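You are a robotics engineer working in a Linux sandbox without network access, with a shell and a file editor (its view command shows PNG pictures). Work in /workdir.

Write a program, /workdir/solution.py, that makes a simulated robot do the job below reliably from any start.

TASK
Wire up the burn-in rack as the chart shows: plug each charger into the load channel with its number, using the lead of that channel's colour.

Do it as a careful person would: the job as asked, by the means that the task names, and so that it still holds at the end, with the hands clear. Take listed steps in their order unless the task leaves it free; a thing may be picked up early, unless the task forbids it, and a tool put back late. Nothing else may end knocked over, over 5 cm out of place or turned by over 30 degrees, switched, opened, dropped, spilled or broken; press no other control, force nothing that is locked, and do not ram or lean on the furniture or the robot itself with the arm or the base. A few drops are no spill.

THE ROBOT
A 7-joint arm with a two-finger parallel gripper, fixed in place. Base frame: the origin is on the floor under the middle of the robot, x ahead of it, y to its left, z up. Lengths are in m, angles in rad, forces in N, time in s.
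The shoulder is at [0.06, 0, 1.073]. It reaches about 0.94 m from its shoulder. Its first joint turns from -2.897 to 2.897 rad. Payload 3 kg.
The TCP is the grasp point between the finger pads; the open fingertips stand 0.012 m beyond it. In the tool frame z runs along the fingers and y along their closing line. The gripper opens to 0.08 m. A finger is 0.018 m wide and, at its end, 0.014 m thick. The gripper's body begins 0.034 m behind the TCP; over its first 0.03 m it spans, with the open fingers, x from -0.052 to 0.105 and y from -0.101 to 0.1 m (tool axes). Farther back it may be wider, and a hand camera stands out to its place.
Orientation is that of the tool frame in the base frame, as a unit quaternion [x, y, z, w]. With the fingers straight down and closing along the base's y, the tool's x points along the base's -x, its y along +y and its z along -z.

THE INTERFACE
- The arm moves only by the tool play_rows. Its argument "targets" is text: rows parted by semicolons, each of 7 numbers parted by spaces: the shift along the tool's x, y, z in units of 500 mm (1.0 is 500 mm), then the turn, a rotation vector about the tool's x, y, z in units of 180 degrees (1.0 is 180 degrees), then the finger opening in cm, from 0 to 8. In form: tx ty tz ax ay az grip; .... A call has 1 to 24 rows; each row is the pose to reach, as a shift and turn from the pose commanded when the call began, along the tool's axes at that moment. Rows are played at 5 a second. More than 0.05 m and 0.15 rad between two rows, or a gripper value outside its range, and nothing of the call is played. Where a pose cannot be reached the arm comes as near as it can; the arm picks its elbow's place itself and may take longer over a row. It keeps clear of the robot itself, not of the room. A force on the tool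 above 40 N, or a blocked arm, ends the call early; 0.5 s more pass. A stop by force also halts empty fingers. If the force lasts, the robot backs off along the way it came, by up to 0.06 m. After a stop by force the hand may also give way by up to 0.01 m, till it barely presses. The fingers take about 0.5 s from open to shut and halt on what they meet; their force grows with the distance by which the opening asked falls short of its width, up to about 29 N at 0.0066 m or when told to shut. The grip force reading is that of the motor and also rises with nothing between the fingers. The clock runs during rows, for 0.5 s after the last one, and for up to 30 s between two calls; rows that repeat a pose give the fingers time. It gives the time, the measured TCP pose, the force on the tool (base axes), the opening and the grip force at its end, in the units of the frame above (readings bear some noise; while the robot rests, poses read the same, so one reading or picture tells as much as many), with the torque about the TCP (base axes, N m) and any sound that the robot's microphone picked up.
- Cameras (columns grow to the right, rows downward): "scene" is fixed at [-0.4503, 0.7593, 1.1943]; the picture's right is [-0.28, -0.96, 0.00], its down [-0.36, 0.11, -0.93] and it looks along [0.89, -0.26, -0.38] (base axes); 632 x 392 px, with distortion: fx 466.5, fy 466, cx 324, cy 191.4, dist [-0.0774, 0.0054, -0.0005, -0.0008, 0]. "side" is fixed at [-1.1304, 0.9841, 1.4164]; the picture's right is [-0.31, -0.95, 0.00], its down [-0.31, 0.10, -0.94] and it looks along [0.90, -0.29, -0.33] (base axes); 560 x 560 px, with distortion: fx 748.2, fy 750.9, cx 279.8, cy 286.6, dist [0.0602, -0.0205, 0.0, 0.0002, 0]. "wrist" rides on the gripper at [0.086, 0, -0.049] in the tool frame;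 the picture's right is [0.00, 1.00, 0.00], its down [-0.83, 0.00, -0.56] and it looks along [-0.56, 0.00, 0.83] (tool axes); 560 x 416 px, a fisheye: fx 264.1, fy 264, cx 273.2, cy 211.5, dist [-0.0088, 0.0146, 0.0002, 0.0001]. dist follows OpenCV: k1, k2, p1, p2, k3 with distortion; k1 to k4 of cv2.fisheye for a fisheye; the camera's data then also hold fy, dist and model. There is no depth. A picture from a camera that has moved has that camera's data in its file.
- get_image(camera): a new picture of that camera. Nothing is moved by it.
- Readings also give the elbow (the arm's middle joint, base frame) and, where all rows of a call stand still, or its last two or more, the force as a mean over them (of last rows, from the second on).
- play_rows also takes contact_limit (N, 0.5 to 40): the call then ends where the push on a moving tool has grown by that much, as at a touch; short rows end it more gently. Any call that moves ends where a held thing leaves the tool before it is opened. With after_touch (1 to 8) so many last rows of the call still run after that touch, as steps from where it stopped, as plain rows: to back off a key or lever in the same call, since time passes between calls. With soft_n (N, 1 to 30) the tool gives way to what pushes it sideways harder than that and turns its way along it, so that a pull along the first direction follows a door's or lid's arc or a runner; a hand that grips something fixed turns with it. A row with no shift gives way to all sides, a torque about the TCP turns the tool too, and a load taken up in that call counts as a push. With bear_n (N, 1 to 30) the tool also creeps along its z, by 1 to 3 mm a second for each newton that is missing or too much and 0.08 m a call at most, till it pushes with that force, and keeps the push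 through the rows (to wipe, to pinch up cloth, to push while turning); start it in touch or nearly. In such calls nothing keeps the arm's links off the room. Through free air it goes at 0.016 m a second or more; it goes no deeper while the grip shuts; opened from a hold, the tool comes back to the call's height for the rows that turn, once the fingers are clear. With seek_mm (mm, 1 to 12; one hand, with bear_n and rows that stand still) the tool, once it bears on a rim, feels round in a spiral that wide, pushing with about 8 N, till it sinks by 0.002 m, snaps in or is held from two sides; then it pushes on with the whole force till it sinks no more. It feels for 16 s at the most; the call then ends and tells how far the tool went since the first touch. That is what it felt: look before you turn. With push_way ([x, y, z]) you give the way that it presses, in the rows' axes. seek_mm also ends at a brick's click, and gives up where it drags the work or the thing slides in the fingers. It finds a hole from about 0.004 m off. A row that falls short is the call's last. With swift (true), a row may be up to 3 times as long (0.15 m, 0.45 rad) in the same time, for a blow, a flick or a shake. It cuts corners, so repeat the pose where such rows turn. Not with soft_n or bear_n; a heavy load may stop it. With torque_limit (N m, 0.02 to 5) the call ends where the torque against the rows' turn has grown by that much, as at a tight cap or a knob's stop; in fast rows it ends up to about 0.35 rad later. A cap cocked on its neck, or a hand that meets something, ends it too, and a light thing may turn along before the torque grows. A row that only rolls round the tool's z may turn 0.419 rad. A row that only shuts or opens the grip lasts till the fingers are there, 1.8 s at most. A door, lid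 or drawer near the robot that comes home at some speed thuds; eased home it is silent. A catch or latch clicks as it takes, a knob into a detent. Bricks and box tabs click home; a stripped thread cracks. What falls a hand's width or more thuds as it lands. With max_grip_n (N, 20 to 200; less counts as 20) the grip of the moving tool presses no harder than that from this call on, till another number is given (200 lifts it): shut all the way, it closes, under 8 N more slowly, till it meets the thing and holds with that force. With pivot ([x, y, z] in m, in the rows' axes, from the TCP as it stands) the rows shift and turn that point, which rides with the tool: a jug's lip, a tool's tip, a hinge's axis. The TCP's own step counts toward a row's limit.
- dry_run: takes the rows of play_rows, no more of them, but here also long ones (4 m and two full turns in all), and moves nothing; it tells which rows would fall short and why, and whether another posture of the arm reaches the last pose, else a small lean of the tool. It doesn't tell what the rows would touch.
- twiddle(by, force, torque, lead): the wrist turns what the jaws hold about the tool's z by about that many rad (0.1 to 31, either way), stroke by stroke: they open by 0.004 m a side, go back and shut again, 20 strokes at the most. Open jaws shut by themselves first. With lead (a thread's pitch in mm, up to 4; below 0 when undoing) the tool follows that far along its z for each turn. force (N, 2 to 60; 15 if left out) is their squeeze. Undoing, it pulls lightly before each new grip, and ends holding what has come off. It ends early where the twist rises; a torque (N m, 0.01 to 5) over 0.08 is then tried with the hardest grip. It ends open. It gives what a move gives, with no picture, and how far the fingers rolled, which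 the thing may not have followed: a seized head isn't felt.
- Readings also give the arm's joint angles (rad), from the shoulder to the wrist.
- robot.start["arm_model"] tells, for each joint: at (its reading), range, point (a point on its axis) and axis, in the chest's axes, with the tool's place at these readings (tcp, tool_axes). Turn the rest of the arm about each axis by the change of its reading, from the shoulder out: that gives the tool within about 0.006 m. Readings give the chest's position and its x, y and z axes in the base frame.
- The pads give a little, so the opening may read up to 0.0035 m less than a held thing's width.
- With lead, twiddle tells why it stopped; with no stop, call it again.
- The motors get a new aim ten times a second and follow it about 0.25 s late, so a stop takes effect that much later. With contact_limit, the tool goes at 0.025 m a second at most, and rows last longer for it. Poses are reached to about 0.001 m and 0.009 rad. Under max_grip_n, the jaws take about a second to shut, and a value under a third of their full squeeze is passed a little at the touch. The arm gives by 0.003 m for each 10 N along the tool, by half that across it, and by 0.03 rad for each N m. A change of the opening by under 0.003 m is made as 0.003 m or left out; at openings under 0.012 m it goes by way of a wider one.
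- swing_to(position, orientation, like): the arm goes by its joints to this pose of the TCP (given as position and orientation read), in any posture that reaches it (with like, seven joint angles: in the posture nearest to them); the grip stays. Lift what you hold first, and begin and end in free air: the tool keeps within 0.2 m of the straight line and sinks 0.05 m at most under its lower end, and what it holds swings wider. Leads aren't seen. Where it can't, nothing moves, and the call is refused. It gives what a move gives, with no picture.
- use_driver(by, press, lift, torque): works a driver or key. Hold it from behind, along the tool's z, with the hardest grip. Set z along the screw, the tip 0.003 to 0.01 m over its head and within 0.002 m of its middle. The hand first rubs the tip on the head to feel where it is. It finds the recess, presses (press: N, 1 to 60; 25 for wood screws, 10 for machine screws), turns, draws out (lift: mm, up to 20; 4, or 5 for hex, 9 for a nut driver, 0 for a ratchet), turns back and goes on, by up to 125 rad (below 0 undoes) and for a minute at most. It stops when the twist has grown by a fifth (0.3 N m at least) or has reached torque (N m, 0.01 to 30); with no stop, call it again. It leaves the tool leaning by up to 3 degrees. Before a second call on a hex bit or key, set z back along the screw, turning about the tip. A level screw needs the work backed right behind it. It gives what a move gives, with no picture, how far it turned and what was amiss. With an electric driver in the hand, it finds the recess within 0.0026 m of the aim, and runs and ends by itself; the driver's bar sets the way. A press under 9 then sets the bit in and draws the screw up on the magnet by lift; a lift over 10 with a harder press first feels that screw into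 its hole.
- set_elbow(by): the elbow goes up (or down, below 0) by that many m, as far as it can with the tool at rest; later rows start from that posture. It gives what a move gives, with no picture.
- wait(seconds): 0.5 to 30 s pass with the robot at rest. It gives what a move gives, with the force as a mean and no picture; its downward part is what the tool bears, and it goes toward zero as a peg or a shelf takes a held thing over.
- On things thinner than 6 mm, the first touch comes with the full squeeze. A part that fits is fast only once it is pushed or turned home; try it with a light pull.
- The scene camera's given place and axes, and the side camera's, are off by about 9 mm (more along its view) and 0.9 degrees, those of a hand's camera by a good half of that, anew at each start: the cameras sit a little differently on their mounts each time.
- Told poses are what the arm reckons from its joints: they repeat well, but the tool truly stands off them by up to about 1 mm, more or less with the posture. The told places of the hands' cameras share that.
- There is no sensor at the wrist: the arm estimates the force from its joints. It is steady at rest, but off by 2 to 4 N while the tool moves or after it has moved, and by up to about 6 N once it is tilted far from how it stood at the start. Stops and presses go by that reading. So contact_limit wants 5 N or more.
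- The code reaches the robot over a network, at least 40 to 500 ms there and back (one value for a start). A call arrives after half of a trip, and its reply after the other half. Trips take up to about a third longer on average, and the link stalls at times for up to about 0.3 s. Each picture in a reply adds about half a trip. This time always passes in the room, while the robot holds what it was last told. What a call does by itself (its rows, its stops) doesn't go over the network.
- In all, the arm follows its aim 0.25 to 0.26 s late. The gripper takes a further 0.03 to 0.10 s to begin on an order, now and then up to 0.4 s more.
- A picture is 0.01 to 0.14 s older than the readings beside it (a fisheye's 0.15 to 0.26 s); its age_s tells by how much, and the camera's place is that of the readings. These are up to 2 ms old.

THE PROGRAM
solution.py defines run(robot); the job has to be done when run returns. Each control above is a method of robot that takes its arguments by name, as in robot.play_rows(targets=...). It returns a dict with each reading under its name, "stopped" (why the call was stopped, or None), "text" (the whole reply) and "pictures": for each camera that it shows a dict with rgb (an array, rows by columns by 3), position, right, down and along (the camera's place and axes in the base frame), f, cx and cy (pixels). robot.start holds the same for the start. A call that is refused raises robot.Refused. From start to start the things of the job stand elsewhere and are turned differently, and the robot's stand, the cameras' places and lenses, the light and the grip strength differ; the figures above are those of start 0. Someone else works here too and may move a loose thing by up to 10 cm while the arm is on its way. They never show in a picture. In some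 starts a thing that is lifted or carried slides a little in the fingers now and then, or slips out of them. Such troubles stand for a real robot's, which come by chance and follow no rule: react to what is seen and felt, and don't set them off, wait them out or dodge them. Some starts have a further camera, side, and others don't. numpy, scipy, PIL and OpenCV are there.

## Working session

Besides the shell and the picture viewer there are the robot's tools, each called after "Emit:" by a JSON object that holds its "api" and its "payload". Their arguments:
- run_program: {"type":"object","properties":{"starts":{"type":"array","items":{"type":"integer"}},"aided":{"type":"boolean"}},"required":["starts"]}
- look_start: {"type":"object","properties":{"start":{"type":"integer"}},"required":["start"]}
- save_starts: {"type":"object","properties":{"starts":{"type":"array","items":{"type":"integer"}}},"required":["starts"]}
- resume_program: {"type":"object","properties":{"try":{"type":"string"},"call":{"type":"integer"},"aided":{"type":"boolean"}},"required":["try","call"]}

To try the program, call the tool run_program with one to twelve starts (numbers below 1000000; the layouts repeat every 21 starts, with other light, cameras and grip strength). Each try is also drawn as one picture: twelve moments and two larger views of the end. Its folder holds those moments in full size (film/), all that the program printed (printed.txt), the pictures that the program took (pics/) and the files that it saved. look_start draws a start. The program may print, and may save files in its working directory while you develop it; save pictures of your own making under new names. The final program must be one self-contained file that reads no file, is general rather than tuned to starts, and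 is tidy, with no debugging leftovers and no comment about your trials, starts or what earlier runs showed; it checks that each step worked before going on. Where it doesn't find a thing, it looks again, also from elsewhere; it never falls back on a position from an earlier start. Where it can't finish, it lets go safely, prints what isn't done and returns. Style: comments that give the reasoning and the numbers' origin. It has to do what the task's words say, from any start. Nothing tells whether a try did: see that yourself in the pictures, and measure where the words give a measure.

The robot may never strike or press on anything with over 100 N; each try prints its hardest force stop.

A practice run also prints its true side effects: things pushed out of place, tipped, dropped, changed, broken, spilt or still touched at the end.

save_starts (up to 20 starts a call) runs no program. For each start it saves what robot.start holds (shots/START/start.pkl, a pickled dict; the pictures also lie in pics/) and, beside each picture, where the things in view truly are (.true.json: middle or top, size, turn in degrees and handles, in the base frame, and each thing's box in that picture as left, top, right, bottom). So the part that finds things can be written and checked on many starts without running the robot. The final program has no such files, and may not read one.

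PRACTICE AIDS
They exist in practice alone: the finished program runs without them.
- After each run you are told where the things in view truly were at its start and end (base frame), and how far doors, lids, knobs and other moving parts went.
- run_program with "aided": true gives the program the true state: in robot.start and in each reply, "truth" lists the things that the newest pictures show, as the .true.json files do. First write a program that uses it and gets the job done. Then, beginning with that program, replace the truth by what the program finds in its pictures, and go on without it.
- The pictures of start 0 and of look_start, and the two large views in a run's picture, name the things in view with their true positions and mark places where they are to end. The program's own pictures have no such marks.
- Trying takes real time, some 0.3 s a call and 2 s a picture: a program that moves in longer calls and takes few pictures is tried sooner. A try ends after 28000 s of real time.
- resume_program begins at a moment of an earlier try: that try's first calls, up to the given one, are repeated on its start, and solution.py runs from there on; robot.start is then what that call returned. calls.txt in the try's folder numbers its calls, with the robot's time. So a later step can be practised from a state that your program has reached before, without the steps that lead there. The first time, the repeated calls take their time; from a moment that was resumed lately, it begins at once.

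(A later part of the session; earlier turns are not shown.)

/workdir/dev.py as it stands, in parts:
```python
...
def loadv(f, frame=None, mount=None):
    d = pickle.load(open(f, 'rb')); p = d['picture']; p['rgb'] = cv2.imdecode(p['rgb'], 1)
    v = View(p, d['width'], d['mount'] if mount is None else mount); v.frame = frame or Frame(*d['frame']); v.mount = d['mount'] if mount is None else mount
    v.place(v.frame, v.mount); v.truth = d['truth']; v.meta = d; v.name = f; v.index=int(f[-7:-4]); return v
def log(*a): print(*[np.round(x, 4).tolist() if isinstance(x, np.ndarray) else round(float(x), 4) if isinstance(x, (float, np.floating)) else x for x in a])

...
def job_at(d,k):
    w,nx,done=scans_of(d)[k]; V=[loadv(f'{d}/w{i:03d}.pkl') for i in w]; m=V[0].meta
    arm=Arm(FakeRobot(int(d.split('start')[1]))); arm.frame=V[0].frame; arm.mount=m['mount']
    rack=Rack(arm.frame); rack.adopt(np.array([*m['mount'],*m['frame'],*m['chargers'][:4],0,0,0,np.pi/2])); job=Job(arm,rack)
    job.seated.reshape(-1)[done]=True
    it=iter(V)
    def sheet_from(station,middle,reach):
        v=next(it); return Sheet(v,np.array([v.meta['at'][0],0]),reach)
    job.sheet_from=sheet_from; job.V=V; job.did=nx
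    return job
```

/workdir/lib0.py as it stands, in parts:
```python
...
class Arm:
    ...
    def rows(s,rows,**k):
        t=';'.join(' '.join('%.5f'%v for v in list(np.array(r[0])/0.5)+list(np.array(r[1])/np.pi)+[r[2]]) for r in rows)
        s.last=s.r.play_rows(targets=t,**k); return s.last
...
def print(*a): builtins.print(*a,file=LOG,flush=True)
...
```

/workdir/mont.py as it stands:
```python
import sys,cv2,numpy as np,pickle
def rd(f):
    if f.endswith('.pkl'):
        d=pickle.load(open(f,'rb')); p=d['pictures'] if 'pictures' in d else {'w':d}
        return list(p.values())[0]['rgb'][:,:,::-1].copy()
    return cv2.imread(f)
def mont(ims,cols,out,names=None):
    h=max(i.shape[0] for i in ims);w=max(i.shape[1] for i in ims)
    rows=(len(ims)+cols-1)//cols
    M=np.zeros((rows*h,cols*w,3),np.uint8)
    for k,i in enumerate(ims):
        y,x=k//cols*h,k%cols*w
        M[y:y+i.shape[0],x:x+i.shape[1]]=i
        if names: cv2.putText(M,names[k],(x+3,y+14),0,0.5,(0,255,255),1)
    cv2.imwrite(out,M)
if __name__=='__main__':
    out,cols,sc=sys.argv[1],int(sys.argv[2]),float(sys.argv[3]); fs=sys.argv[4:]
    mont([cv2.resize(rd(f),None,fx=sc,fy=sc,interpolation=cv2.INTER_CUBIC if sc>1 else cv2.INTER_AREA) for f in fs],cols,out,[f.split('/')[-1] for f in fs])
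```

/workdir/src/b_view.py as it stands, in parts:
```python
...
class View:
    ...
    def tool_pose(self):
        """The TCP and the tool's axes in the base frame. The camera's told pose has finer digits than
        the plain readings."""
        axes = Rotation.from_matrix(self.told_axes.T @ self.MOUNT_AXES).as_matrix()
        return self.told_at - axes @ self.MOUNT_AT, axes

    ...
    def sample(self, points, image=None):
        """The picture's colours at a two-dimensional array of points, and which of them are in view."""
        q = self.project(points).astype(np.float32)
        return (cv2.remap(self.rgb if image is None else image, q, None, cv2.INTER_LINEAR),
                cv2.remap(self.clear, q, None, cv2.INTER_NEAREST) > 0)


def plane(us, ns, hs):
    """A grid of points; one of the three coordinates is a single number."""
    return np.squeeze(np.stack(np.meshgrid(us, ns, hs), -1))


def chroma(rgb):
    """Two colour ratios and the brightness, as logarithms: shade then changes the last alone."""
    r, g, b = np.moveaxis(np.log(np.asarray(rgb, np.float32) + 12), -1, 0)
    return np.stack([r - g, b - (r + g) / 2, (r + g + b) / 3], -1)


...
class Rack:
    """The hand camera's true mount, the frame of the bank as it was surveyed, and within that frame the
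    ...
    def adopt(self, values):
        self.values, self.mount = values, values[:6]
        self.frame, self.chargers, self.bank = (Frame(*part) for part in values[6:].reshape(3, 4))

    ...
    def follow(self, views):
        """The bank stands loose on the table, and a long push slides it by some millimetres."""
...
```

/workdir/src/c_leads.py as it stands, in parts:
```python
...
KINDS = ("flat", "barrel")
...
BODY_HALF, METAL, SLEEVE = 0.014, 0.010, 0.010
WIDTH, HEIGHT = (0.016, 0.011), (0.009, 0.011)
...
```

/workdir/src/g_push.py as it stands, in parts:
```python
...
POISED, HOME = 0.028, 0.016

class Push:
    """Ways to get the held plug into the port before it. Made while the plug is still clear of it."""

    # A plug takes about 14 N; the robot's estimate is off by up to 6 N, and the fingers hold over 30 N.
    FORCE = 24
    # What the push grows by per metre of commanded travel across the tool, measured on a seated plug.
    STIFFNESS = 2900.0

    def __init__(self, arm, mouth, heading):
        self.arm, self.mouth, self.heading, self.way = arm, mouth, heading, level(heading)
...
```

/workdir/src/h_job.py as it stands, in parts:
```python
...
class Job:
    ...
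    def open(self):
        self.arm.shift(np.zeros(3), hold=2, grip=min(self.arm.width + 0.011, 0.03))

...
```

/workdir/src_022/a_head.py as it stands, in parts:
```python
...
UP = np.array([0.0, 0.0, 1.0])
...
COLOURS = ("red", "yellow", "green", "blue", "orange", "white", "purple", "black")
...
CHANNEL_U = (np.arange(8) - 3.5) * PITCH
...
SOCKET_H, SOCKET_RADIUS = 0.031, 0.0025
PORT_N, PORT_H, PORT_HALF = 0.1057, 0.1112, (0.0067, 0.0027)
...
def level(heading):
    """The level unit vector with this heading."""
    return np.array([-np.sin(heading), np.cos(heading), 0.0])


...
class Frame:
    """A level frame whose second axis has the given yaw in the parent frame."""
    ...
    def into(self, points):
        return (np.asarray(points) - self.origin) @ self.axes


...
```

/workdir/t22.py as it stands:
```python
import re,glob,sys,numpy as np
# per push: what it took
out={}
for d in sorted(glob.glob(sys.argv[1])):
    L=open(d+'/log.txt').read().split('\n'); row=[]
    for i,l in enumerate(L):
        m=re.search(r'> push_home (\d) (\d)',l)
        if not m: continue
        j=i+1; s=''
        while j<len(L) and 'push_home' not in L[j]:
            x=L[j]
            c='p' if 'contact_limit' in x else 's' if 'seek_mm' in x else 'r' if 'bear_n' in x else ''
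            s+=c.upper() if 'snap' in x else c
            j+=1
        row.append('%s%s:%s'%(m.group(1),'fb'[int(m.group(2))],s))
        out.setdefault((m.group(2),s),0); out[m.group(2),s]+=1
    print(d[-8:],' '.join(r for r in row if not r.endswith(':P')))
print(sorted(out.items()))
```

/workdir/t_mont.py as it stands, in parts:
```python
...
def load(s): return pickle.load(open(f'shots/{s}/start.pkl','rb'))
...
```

View /workdir/v/a.png

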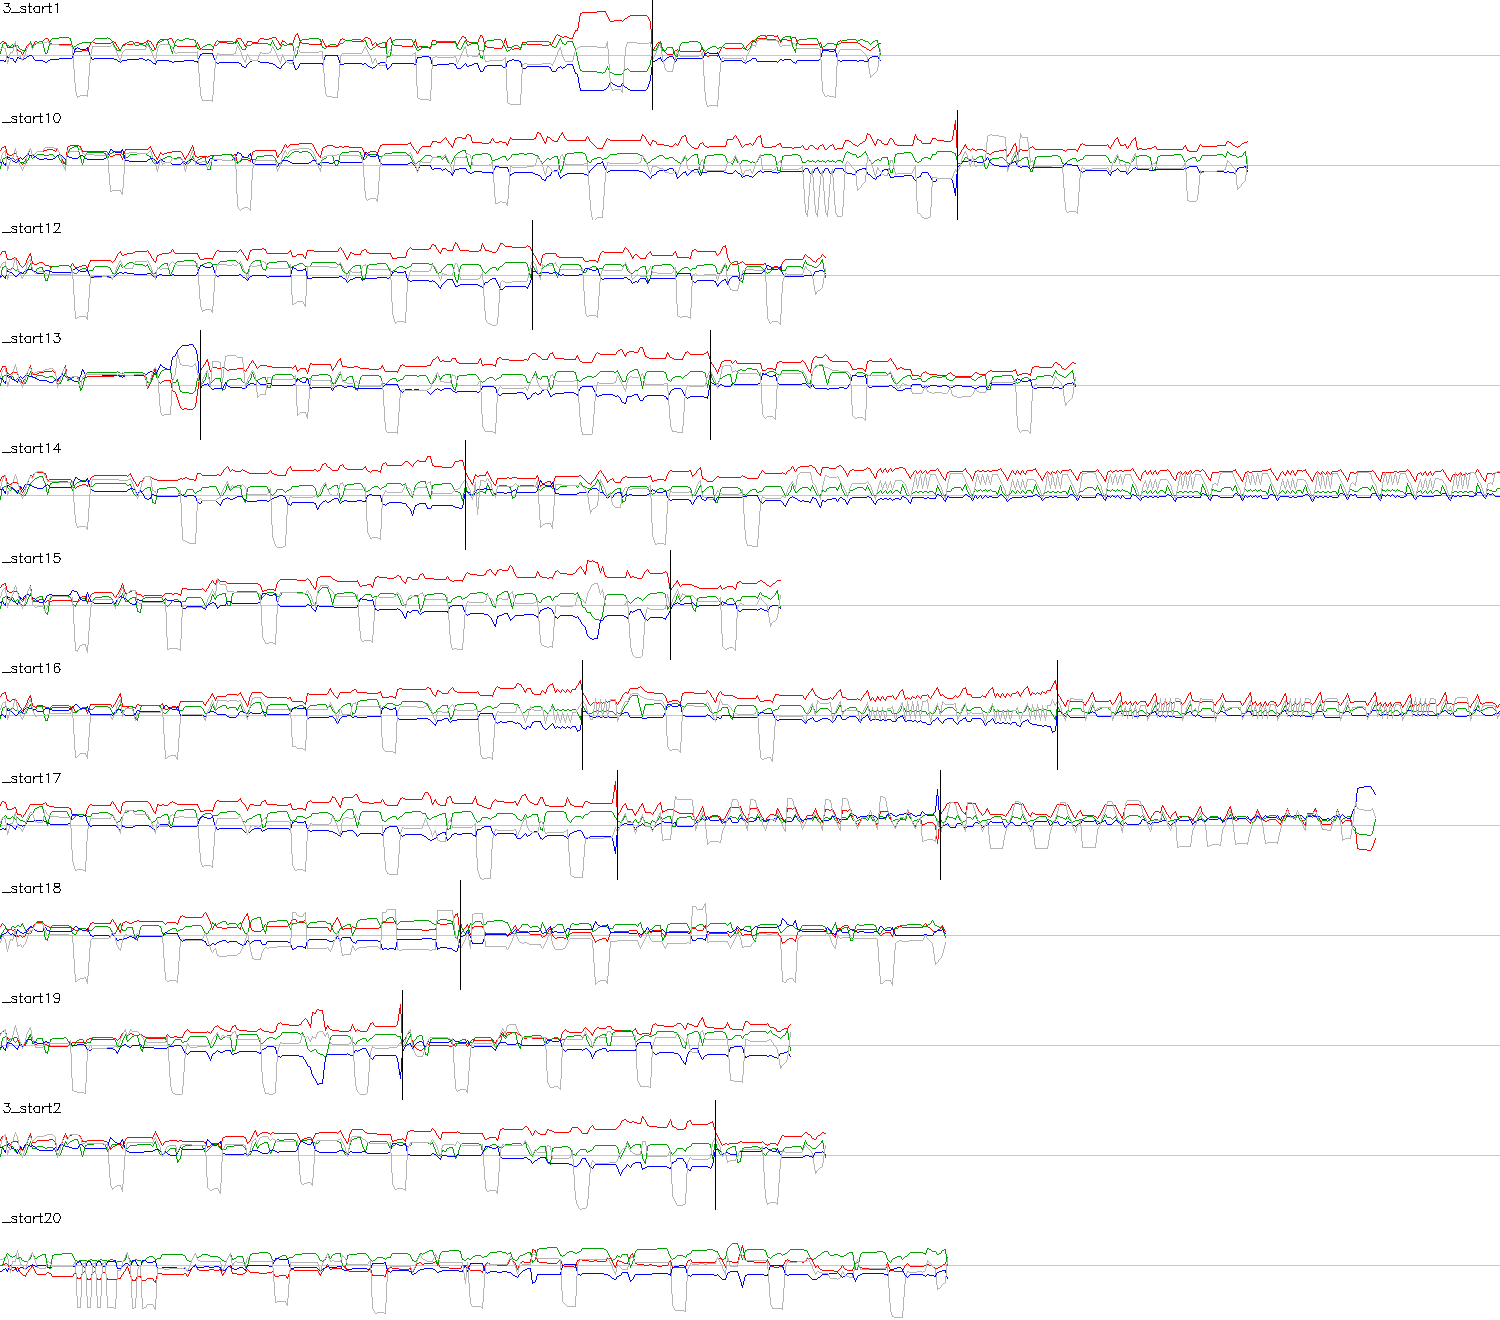

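```bash
cd /workdir; cat > t27.py <<'E'
exec(open('dev.py').read())
R=[]
for d in sorted(glob.glob(sys.argv[1])):
    L=open(d+'/log.txt').read().split('\n')
    for i,l in enumerate(L):
        m=re.search(r'> push_home (\d) (\d)',l)
        if not m: continue
        c,k=int(m.group(1)),int(m.group(2)); j=i+1; s=''; w=None
        while j<len(L) and 'push_home' not in L[j]:
            x=L[j]; q=re.search(r'POISED (\d+) (\[.*\]) (\S+)',x)
            if q: w=int(q.group(1)); off=np.array(eval(q.group(2))); lt=float(q.group(3))
            ch='p' if 'contact_limit' in x else 's' if 'seek_mm' in x else 'r' if 'bear_n' in x else ''
            s+=ch.upper() if 'snap' in x else ch; j+=1
        if w is None: continue
        v=loadv(f'{d}/w{w:03d}.pkl'); tcp,ax=v.tool_pose(); exp=v.frame.into(tcp+ax@off)
        t=[t for t in v.truth or [] if t['name']=='%s %s plug'%(COLOURS[c],KINDS[k])]
        tr=(v.frame.into(t[0]['centre']),t[0]) if t else None
        R.append(dict(d=d,w=w,c=c,k=k,s=s,off=off,lt=lt,exp=exp,tr=tr))
pickle.dump(R,open('poised.pkl','wb'))
for k in (0,1):
    for r in R:
        if r['k']==k and r['tr'] and r['s']!='P': log(r['d'][-2:],r['w'],COLOURS[r['c']],k,r['s'],((r['tr'][0]-r['exp'])*1000).round(1),'tilt',r['tr'][1]['tilt'],'off',r['off'])
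    for ok in (True,False):
        A=np.array([np.r_[(r['tr'][0]-r['exp'])*1000,r['tr'][1]['tilt']] for r in R if r['k']==k and r['tr'] and (r['s']=='P')==ok])
        if len(A): print(k,ok,len(A),A.mean(0).round(2),A.std(0).round(2))
print([r['tr'][1] for r in R if r['tr']][:2])
E
python3 t27.py 'runs/023_*'; python3 - <<'E'
exec(open('/workdir/dev.py').read())
R=pickle.load(open('poised.pkl','rb')); ims=[]
for k in (0,1):
  bad=[r for r in R if r['k']==k and r['s']!='P'][:8]; good=[r for r in R if r['k']==k and r['s']=='P'][::9][:16-len(bad)-4]
  for r in bad+good:
    v=loadv(f"{r['d']}/w{r['w']:03d}.pkl"); im=cv2.resize(v.rgb[250:380,215:335][::-1,::-1,::-1],None,fx=2.5,fy=2.5,interpolation=cv2.INTER_CUBIC)
    cv2.putText(im,'%s w%d %s'%(r['d'][-2:],r['w'],r['s']),(3,15),0,.5,(0,255,255),1); ims.append(im)
mont(ims,6,'v/a.png')
E
```

```text
13 21 orange 0 pssrrrrr [0.1, 0.3, -5.3] tilt 107 off [-0.0032, -0.0, 0.0095]
15 37 red 0 pS [-0.5, -0.7, 0.5] tilt 89 off [-0.0029, -0.0, 0.0111]
20 93 green 0 psrR [0.6, -0.9, -1.1] tilt 97 off [-0.0029, -0.0, 0.0103]
0 True 57 [-5.000e-02 -5.600e-01 -3.400e-01  9.025e+01] [0.55 0.99 0.82 1.65]
0 False 3 [ 5.000e-02 -4.200e-01 -1.970e+00  9.767e+01] [0.45 0.55 2.48 7.36]
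10 59 red 1 pS [0.2, -0.7, -2.3] tilt 91 off [-0.0028, -0.0, 0.0061]
10 76 blue 1 pS [0.3, 0.9, -0.2] tilt 96 off [-0.0038, -0.0, 0.0068]
10 87 green 1 psR [0.6, -0.1, 1.4] tilt 90 off [-0.003, -0.0, 0.0075]
12 47 yellow 1 pS [-0.7, -0.9, -0.3] tilt 91 off [-0.0031, -0.0, 0.0061]
14 19 yellow 1 psS [0.4, 0.5, -2.6] tilt 95 off [-0.0041, 0.0, 0.0087]
15 41 red 1 pS [-0.5, 1.0, -1.8] tilt 91 off [-0.0035, -0.0, 0.0077]
16 58 red 1 pS [0.7, -0.3, -0.8] tilt 92 off [-0.0038, 0.0, 0.0085]
18 83 orange 1 pS [-0.6, 0.1, -0.6] tilt 89 off [-0.0031, 0.0, 0.0098]
18 105 green 1 pS [0.1, 1.8, -0.7] tilt 94 off [-0.0027, 0.0, 0.0066]
18 116 blue 1 pS [-0.0, 0.3, -0.1] tilt 93 off [-0.0037, -0.0, 0.0067]
19 52 orange 1 pS [0.3, 0.2, -0.8] tilt 96 off [-0.0045, 0.0, 0.0084]
t2 25 blue 1 pS [0.2, -2.5, -2.7] tilt 95 off [-0.0034, -0.0, 0.0112]
20 51 orange 1 pS [-0.1, 0.6, -1.1] tilt 93 off [-0.0031, -0.0, 0.0104]
20 86 red 1 pS [0.2, 1.6, -1.1] tilt 86 off [-0.004, 0.0, 0.0092]
20 97 green 1 pS [0.4, 0.8, -1.2] tilt 94 off [-0.0032, 0.0, 0.0062]
1 True 43 [-8.000e-02  7.000e-02 -9.000e-02  9.167e+01] [0.49 0.51 0.93 1.79]
1 False 15 [ 0.11  0.21 -1.   92.4 ] [0.39 1.03 1.03 2.7 ]
[{'name': 'red flat plug', 'centre': [0.805, 0.407, 0.852], 'size': [0.016, 0.009, 0.048], 'yaw': -90.0, 'tilt': 87, 'foot_top_z': [0.846, 0.858]}, {'name': 'red barrel plug', 'centre': [0.702, 0.419, 0.771], 'size': [0.011, 0.011, 0.048], 'yaw': -90.0, 'tilt': 94, 'foot_top_z': [0.764, 0.778]}]
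```

View /workdir/v/a.png

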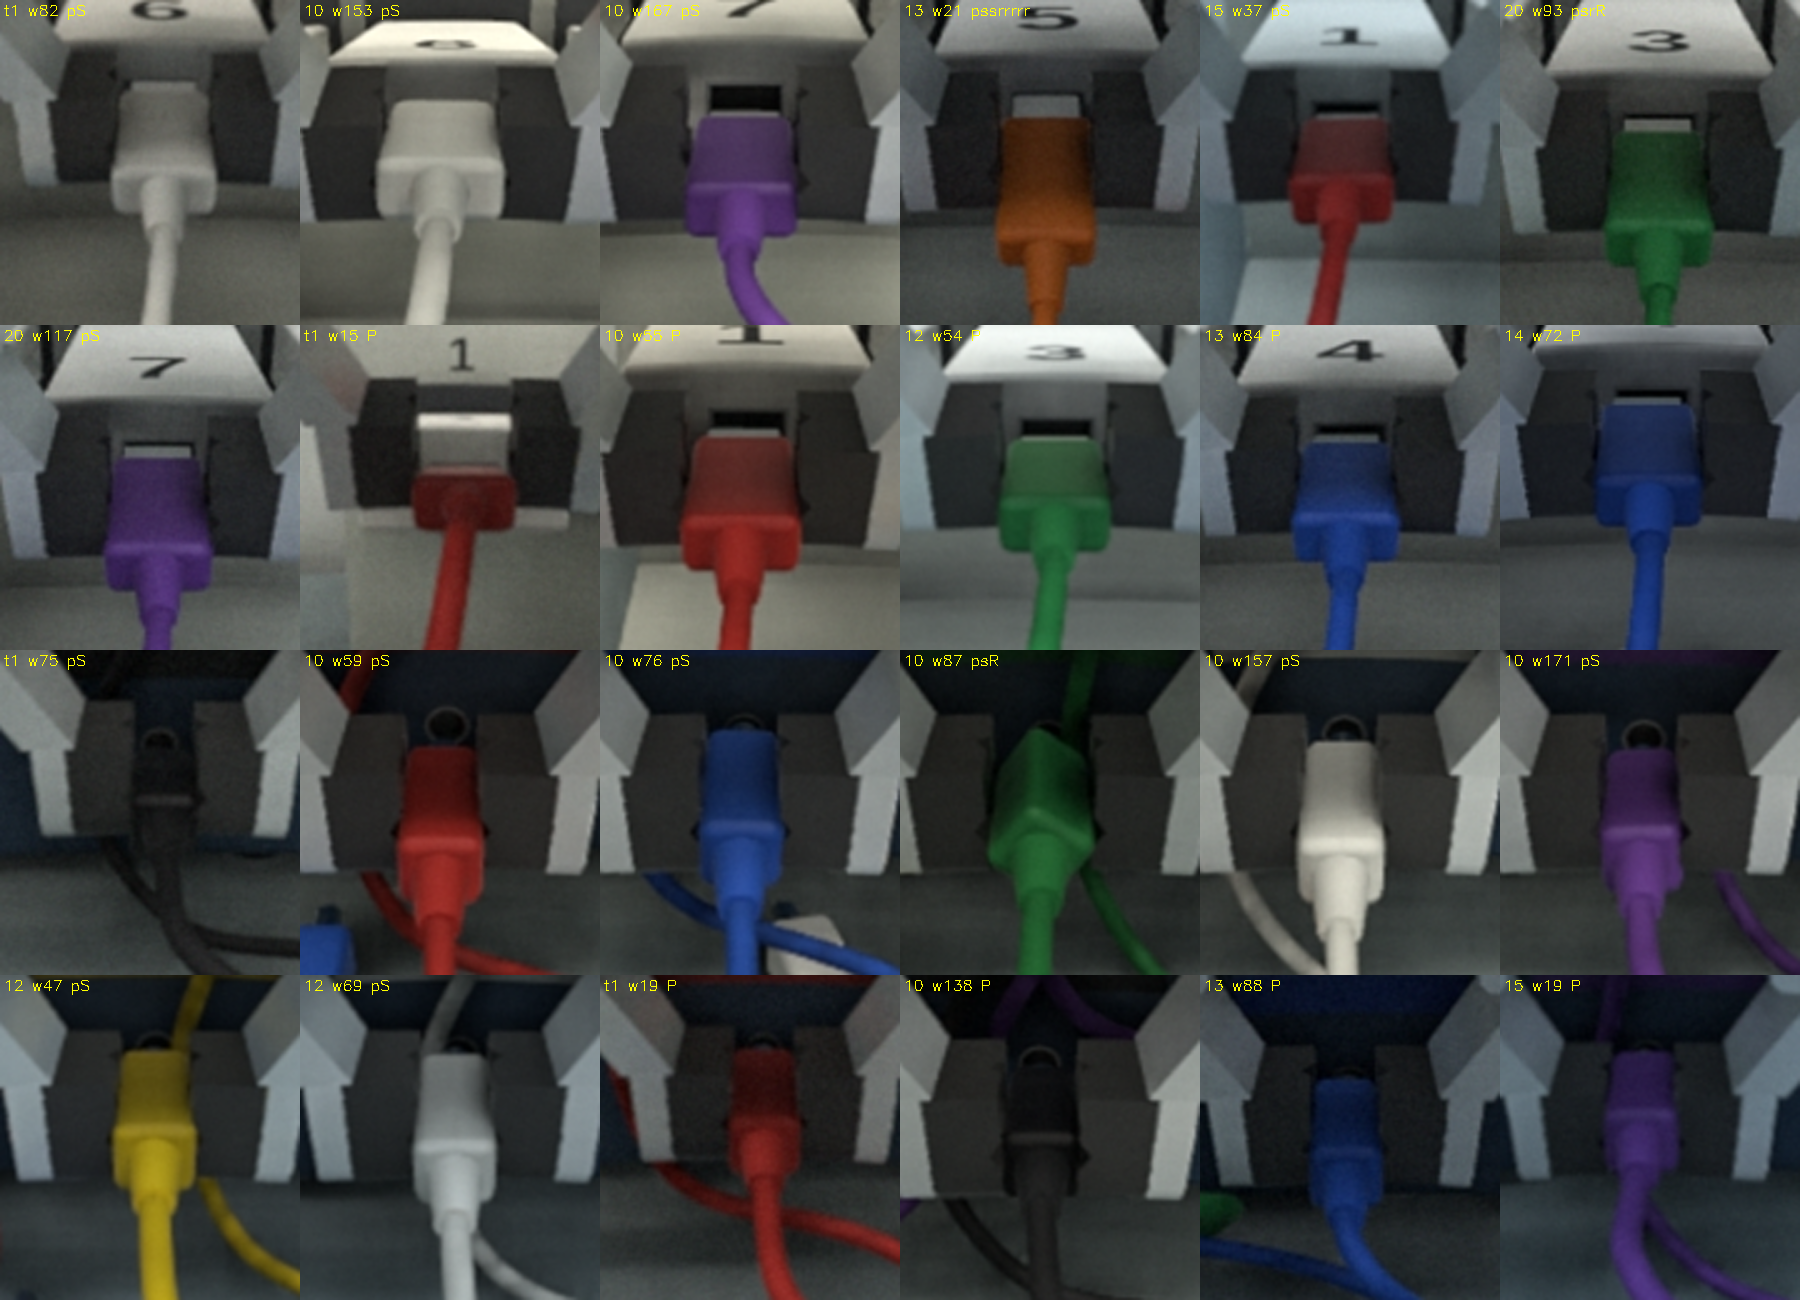

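```bash
cd /workdir; python3 t22.py 'runs/022_*' | tail -1; cat > fin2.py <<'E'
# fin2.py dirs... : the closing close-ups of both viewpoints, rectified
exec(open('dev.py').read())
ims=[]
for d in sys.argv[1:]:
    A=[loadv(f) for f in sorted(glob.glob(d+'/w*.pkl'))[-8:]]; ch=Frame(*A[0].meta['chargers']); rows=[]
    for V in (A[:4],A[4:][::-1]):
      for r in (0,1):
        row=[]
        for k in range(8):
            v=V[k//2]
            G=plane(np.arange(-0.026,0.026,0.0005)+CHANNEL_U[k],np.arange(0.012,-0.05,-0.0005),0)
            g=(ch.out(G+UP*(PORT_H+0.0045)),G+UP*(SOCKET_H+0.0055))[r]
            im,seen=v.sample(g); im=im[:,:,::-1].copy(); im[~seen]//=3
            for n in (-0.002,-0.030): y=int((0.012-n)/0.0005); im[y,:20]=im[y,-20:]=(255,0,255)
            row.append(im)
        rows.append(np.hstack(row))
    im=np.vstack(rows); cv2.putText(im,d[-8:],(2,12),0,.45,(0,255,255),1); ims.append(im)
mont(ims,2,'v/a.png')
E
python3 fin2.py runs/023_start{1,13,19,20,10,2}
```

```text
[(('0', 'P'), 90), (('0', 'pS'), 10), (('0', 'psR'), 1), (('0', 'psrrrrR'), 1), (('0', 'psrrrrrr'), 2), (('0', 'pss'), 2), (('0', 'pssrrrrR'), 1), (('1', 'P'), 61), (('1', 'pS'), 25), (('1', 'psR'), 1), (('1', 'psrR'), 1), (('1', 'psrrrR'), 4), (('1', 'psrrrrR'), 1), (('1', 'psrrrrrprrrR'), 2), (('1', 'pss'), 2), (('1', 'pssrrrrprrrR'), 1)]
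```

View /workdir/v/a.png

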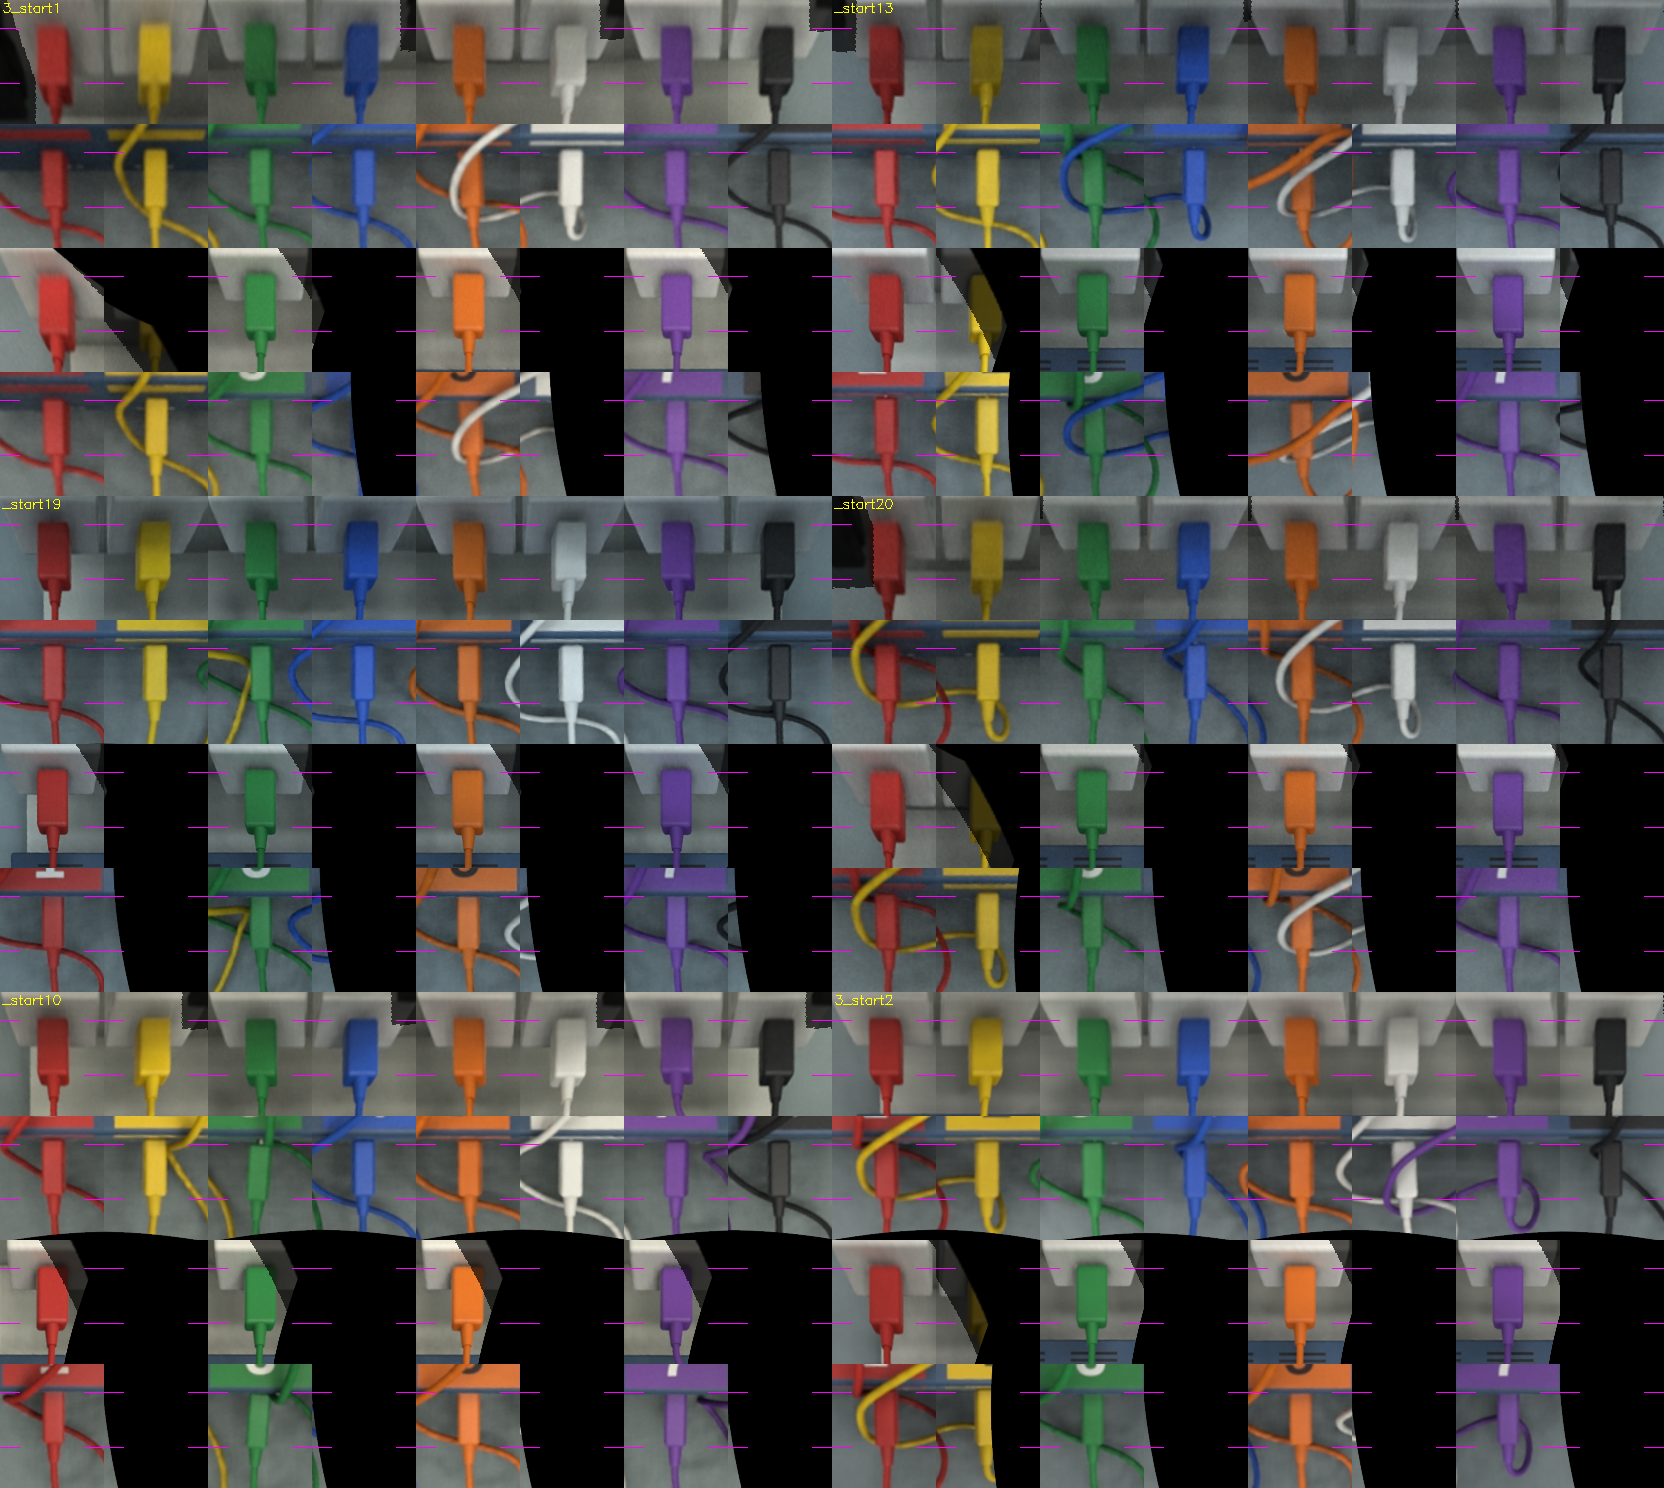

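```bash
cd /workdir; python3 - <<'E'
def sub(f,a,b,n=1):
    s=open(f).read(); assert s.count(a)>=1,(f,a); open(f,'w').write(s.replace(a,b) if n==0 else s.replace(a,b,n))
sub('src/g_push.py','''class Push:
''','''def standing_out(view, mouth, heading, kind):
    """How far short of home a plug shows in a picture from above: its body is the box of one colour
    that stands out from its surround. Infinite if there is no such box before the mouth."""
    cell, way = 0.0005, level(heading)
    across, along = np.meshgrid(np.arange(-26, 27) * cell, np.arange(-110, 10) * cell)
    top = mouth + UP * HEIGHT[kind] / 2
    features = chroma(view.sample(top + along[..., None] * way + across[..., None] * np.cross(way, UP))[0])
    width = abs(across) < WIDTH[kind] / 2 - 0.001
    own = np.median(features[width & (abs(along + 0.02) < 0.009)], 0)
    # Shade dims a plug toward the face, so brightness counts for less than tint.
    match = np.exp(-0.5 * (((features - own) / (0.15, 0.15, 0.25)) ** 2).sum(-1))
    # From behind, the rear face shows too, and makes the body look longer.
    sight = top - way * (HOME + BODY_HALF) - view.at
    length = 2 * BODY_HALF + HEIGHT[kind] * max(sight @ way / -sight[2], 0)
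    outs, steps = np.arange(-0.002, 0.0101, cell), []
    for front in BODY_HALF - HOME - outs:
        ends = np.sign(along - front) * (abs(along - front) < 0.003), \\
            np.sign(front - length - along) * (abs(along - front + length) < 0.003)
        steps.append(-(match * width * (ends[0] + ends[1])).sum())
    middle = abs(along + 0.02) < 0.009
    contrast = match[middle & width].mean() - match[middle & (abs(across) > WIDTH[kind] / 2 + 0.002)].mean()
    return outs[np.argmax(steps)] if contrast > 0.15 else np.inf


class Push:
''')
E
cat > t28.py <<'E'
exec(open('dev.py').read())
A=[]
for d in sorted(glob.glob(sys.argv[1])):
    L=open(d+'/log.txt').read().split('\n'); I=[i for i,l in enumerate(L) if '> inspect' in l]
    if not I: continue
    for i0 in I[-1:]:
        w=[int(m.group(1)) for x in L[i0:] for m in [re.search(r'look w(\d+)',x)] if m][:4]
        V=[loadv(f'{d}/w{k:03d}.pkl') for k in w]; m=V[0].meta
        r=Rack(V[0].frame); r.adopt(np.array([*m['mount'],*m['frame'],*m['chargers'][:4],0,0,0,np.pi/2])); r.follow(V)
        T={t['name']:t for v in V for t in v.truth or []}
        for kind,(face,h) in enumerate(((r.chargers,PORT_H),(r.bank,SOCKET_H))):
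            row=[]
            for c in range(8):
                mouth=face.out((CHANNEL_U[c],0,h)); o=standing_out(V[c//2],mouth,face.yaw-np.pi/2,kind)
                t=T.get('%s %s plug'%(COLOURS[c],KINDS[kind])); tr=-face.into(r.frame.into(t['centre']))[1]-HOME if t else np.nan
                row.append('%4.1f(%4.1f)'%(o*1000,tr*1000) if t else '%4.1f'%(o*1000)); A.append((kind,c,o*1000,tr*1000))
            print(d[-2:],kind,*row)
A=np.array(A)
for k in (0,1):
    B=A[(A[:,0]==k)&np.isfinite(A[:,2])]; print(k,np.nanmean(B[:,2:],0),np.nanstd(B[:,2:],0),np.nanstd(B[:,2]-B[:,3]))
E
python3 t28.py 'runs/023_*'
```

```text
t1 0  0.5(-0.5)  2.5(-0.6) -1.5(-0.7) -1.0(-0.8)  0.5(-1.0) -1.5  0.5 -1.0
t1 1  0.5( 0.5)  4.5(-0.3) -1.5(-0.1) -1.0( 0.1)  6.5( 0.3)  0.5  0.5  0.5
10 0  0.5(-2.3)  0.5(-2.2)  0.5(-2.1)  0.5(-1.9)  0.5(-1.8)  0.5  0.5 -1.0
10 1 -1.5(-1.9) -1.5(-1.9)  0.5( 0.2) -1.0(-2.0) -1.5(-1.3) -1.0 -1.0  0.5
12 0  0.5(-1.3)  0.5(-0.6)  0.5(-1.3)  0.5(-1.3)  0.5(-1.3)  0.5  0.5 -1.0
12 1 -1.0(-0.7)  0.5( 0.9)  0.5( 1.1)  2.5( 2.7)  0.5( 0.7)  0.5  2.5  2.5
13 0  0.5(-1.7)  0.5(-1.7)  0.5(-1.7)  0.5(-1.7)  0.5(-1.7)  0.5  0.5 -1.5
13 1 -1.5(-0.7) -1.0(-0.7) -1.5(-0.7) -1.0(-1.4)  0.5( 1.4)  0.5 -1.0  0.5
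14 0  inf(235.4)  2.5(-1.7)  2.5(-0.2)  0.5(-1.5)  inf(221.1) -1.0  inf -1.5
14 1  inf(145.4) -2.0(-1.2)  0.5(-1.1) -1.0(-1.0)  inf(111.1)  0.5  inf  0.5
15 0  0.5(-1.8) 10.0(-1.6)  0.5(-1.5)  0.5(-2.1)  0.5(-2.0) -1.0  0.5 -1.5
15 1 -2.0(-0.5) -2.0(-1.2) -1.0(-1.3) -1.0(-1.3) -1.5(-0.6)  0.5  0.5  0.5
18 0  0.5(-1.2)  2.5(-1.9)  0.5(-1.9)  0.5(-1.9)  0.5(-2.0)  0.5 -1.5 -2.0
18 1 -1.0(-1.7) -1.5(-2.3) -1.0(-1.5) -1.0(-1.5) -1.5(-2.1)  0.5 -1.0 -0.5
19 0  0.5(-1.3) 10.0(-1.3)  0.5(-1.3)  0.5(-1.3)  0.5(-1.3)  0.5  0.5 -2.0
19 1 -1.0( 0.1) -1.5(-0.1)  0.5(-0.2) -1.0(-0.3) -1.0(-0.4)  0.5 -1.0  0.5
t2 0  0.5(-0.4)  2.5(-1.1)  0.5(-1.1)  0.5(-1.0)  0.5(-1.0)  0.5  0.5 -1.5
t2 1  0.5( 0.5) -1.0(-0.2)  0.5(-0.1)  0.5(-0.1) -1.0(-0.8)  0.5  0.5  0.5
20 0  0.5(-1.1)  0.5(-1.0)  0.5(-0.9)  0.5(-1.5)  0.5(-1.4)  0.5  0.5 -1.0
20 1  7.0(-0.5) -2.0(-0.4) -1.0(-0.3) -1.0(-0.9)  6.5(-0.0) -1.0  0.5  0.5
0 [ 0.49350649 -1.38704908] [1.82602668 0.49159725] 2.0746731592974204
1 [ 4.61391387e-17 -5.16466383e-01] [1.77646958 0.96923701] 1.9387816219363931
```

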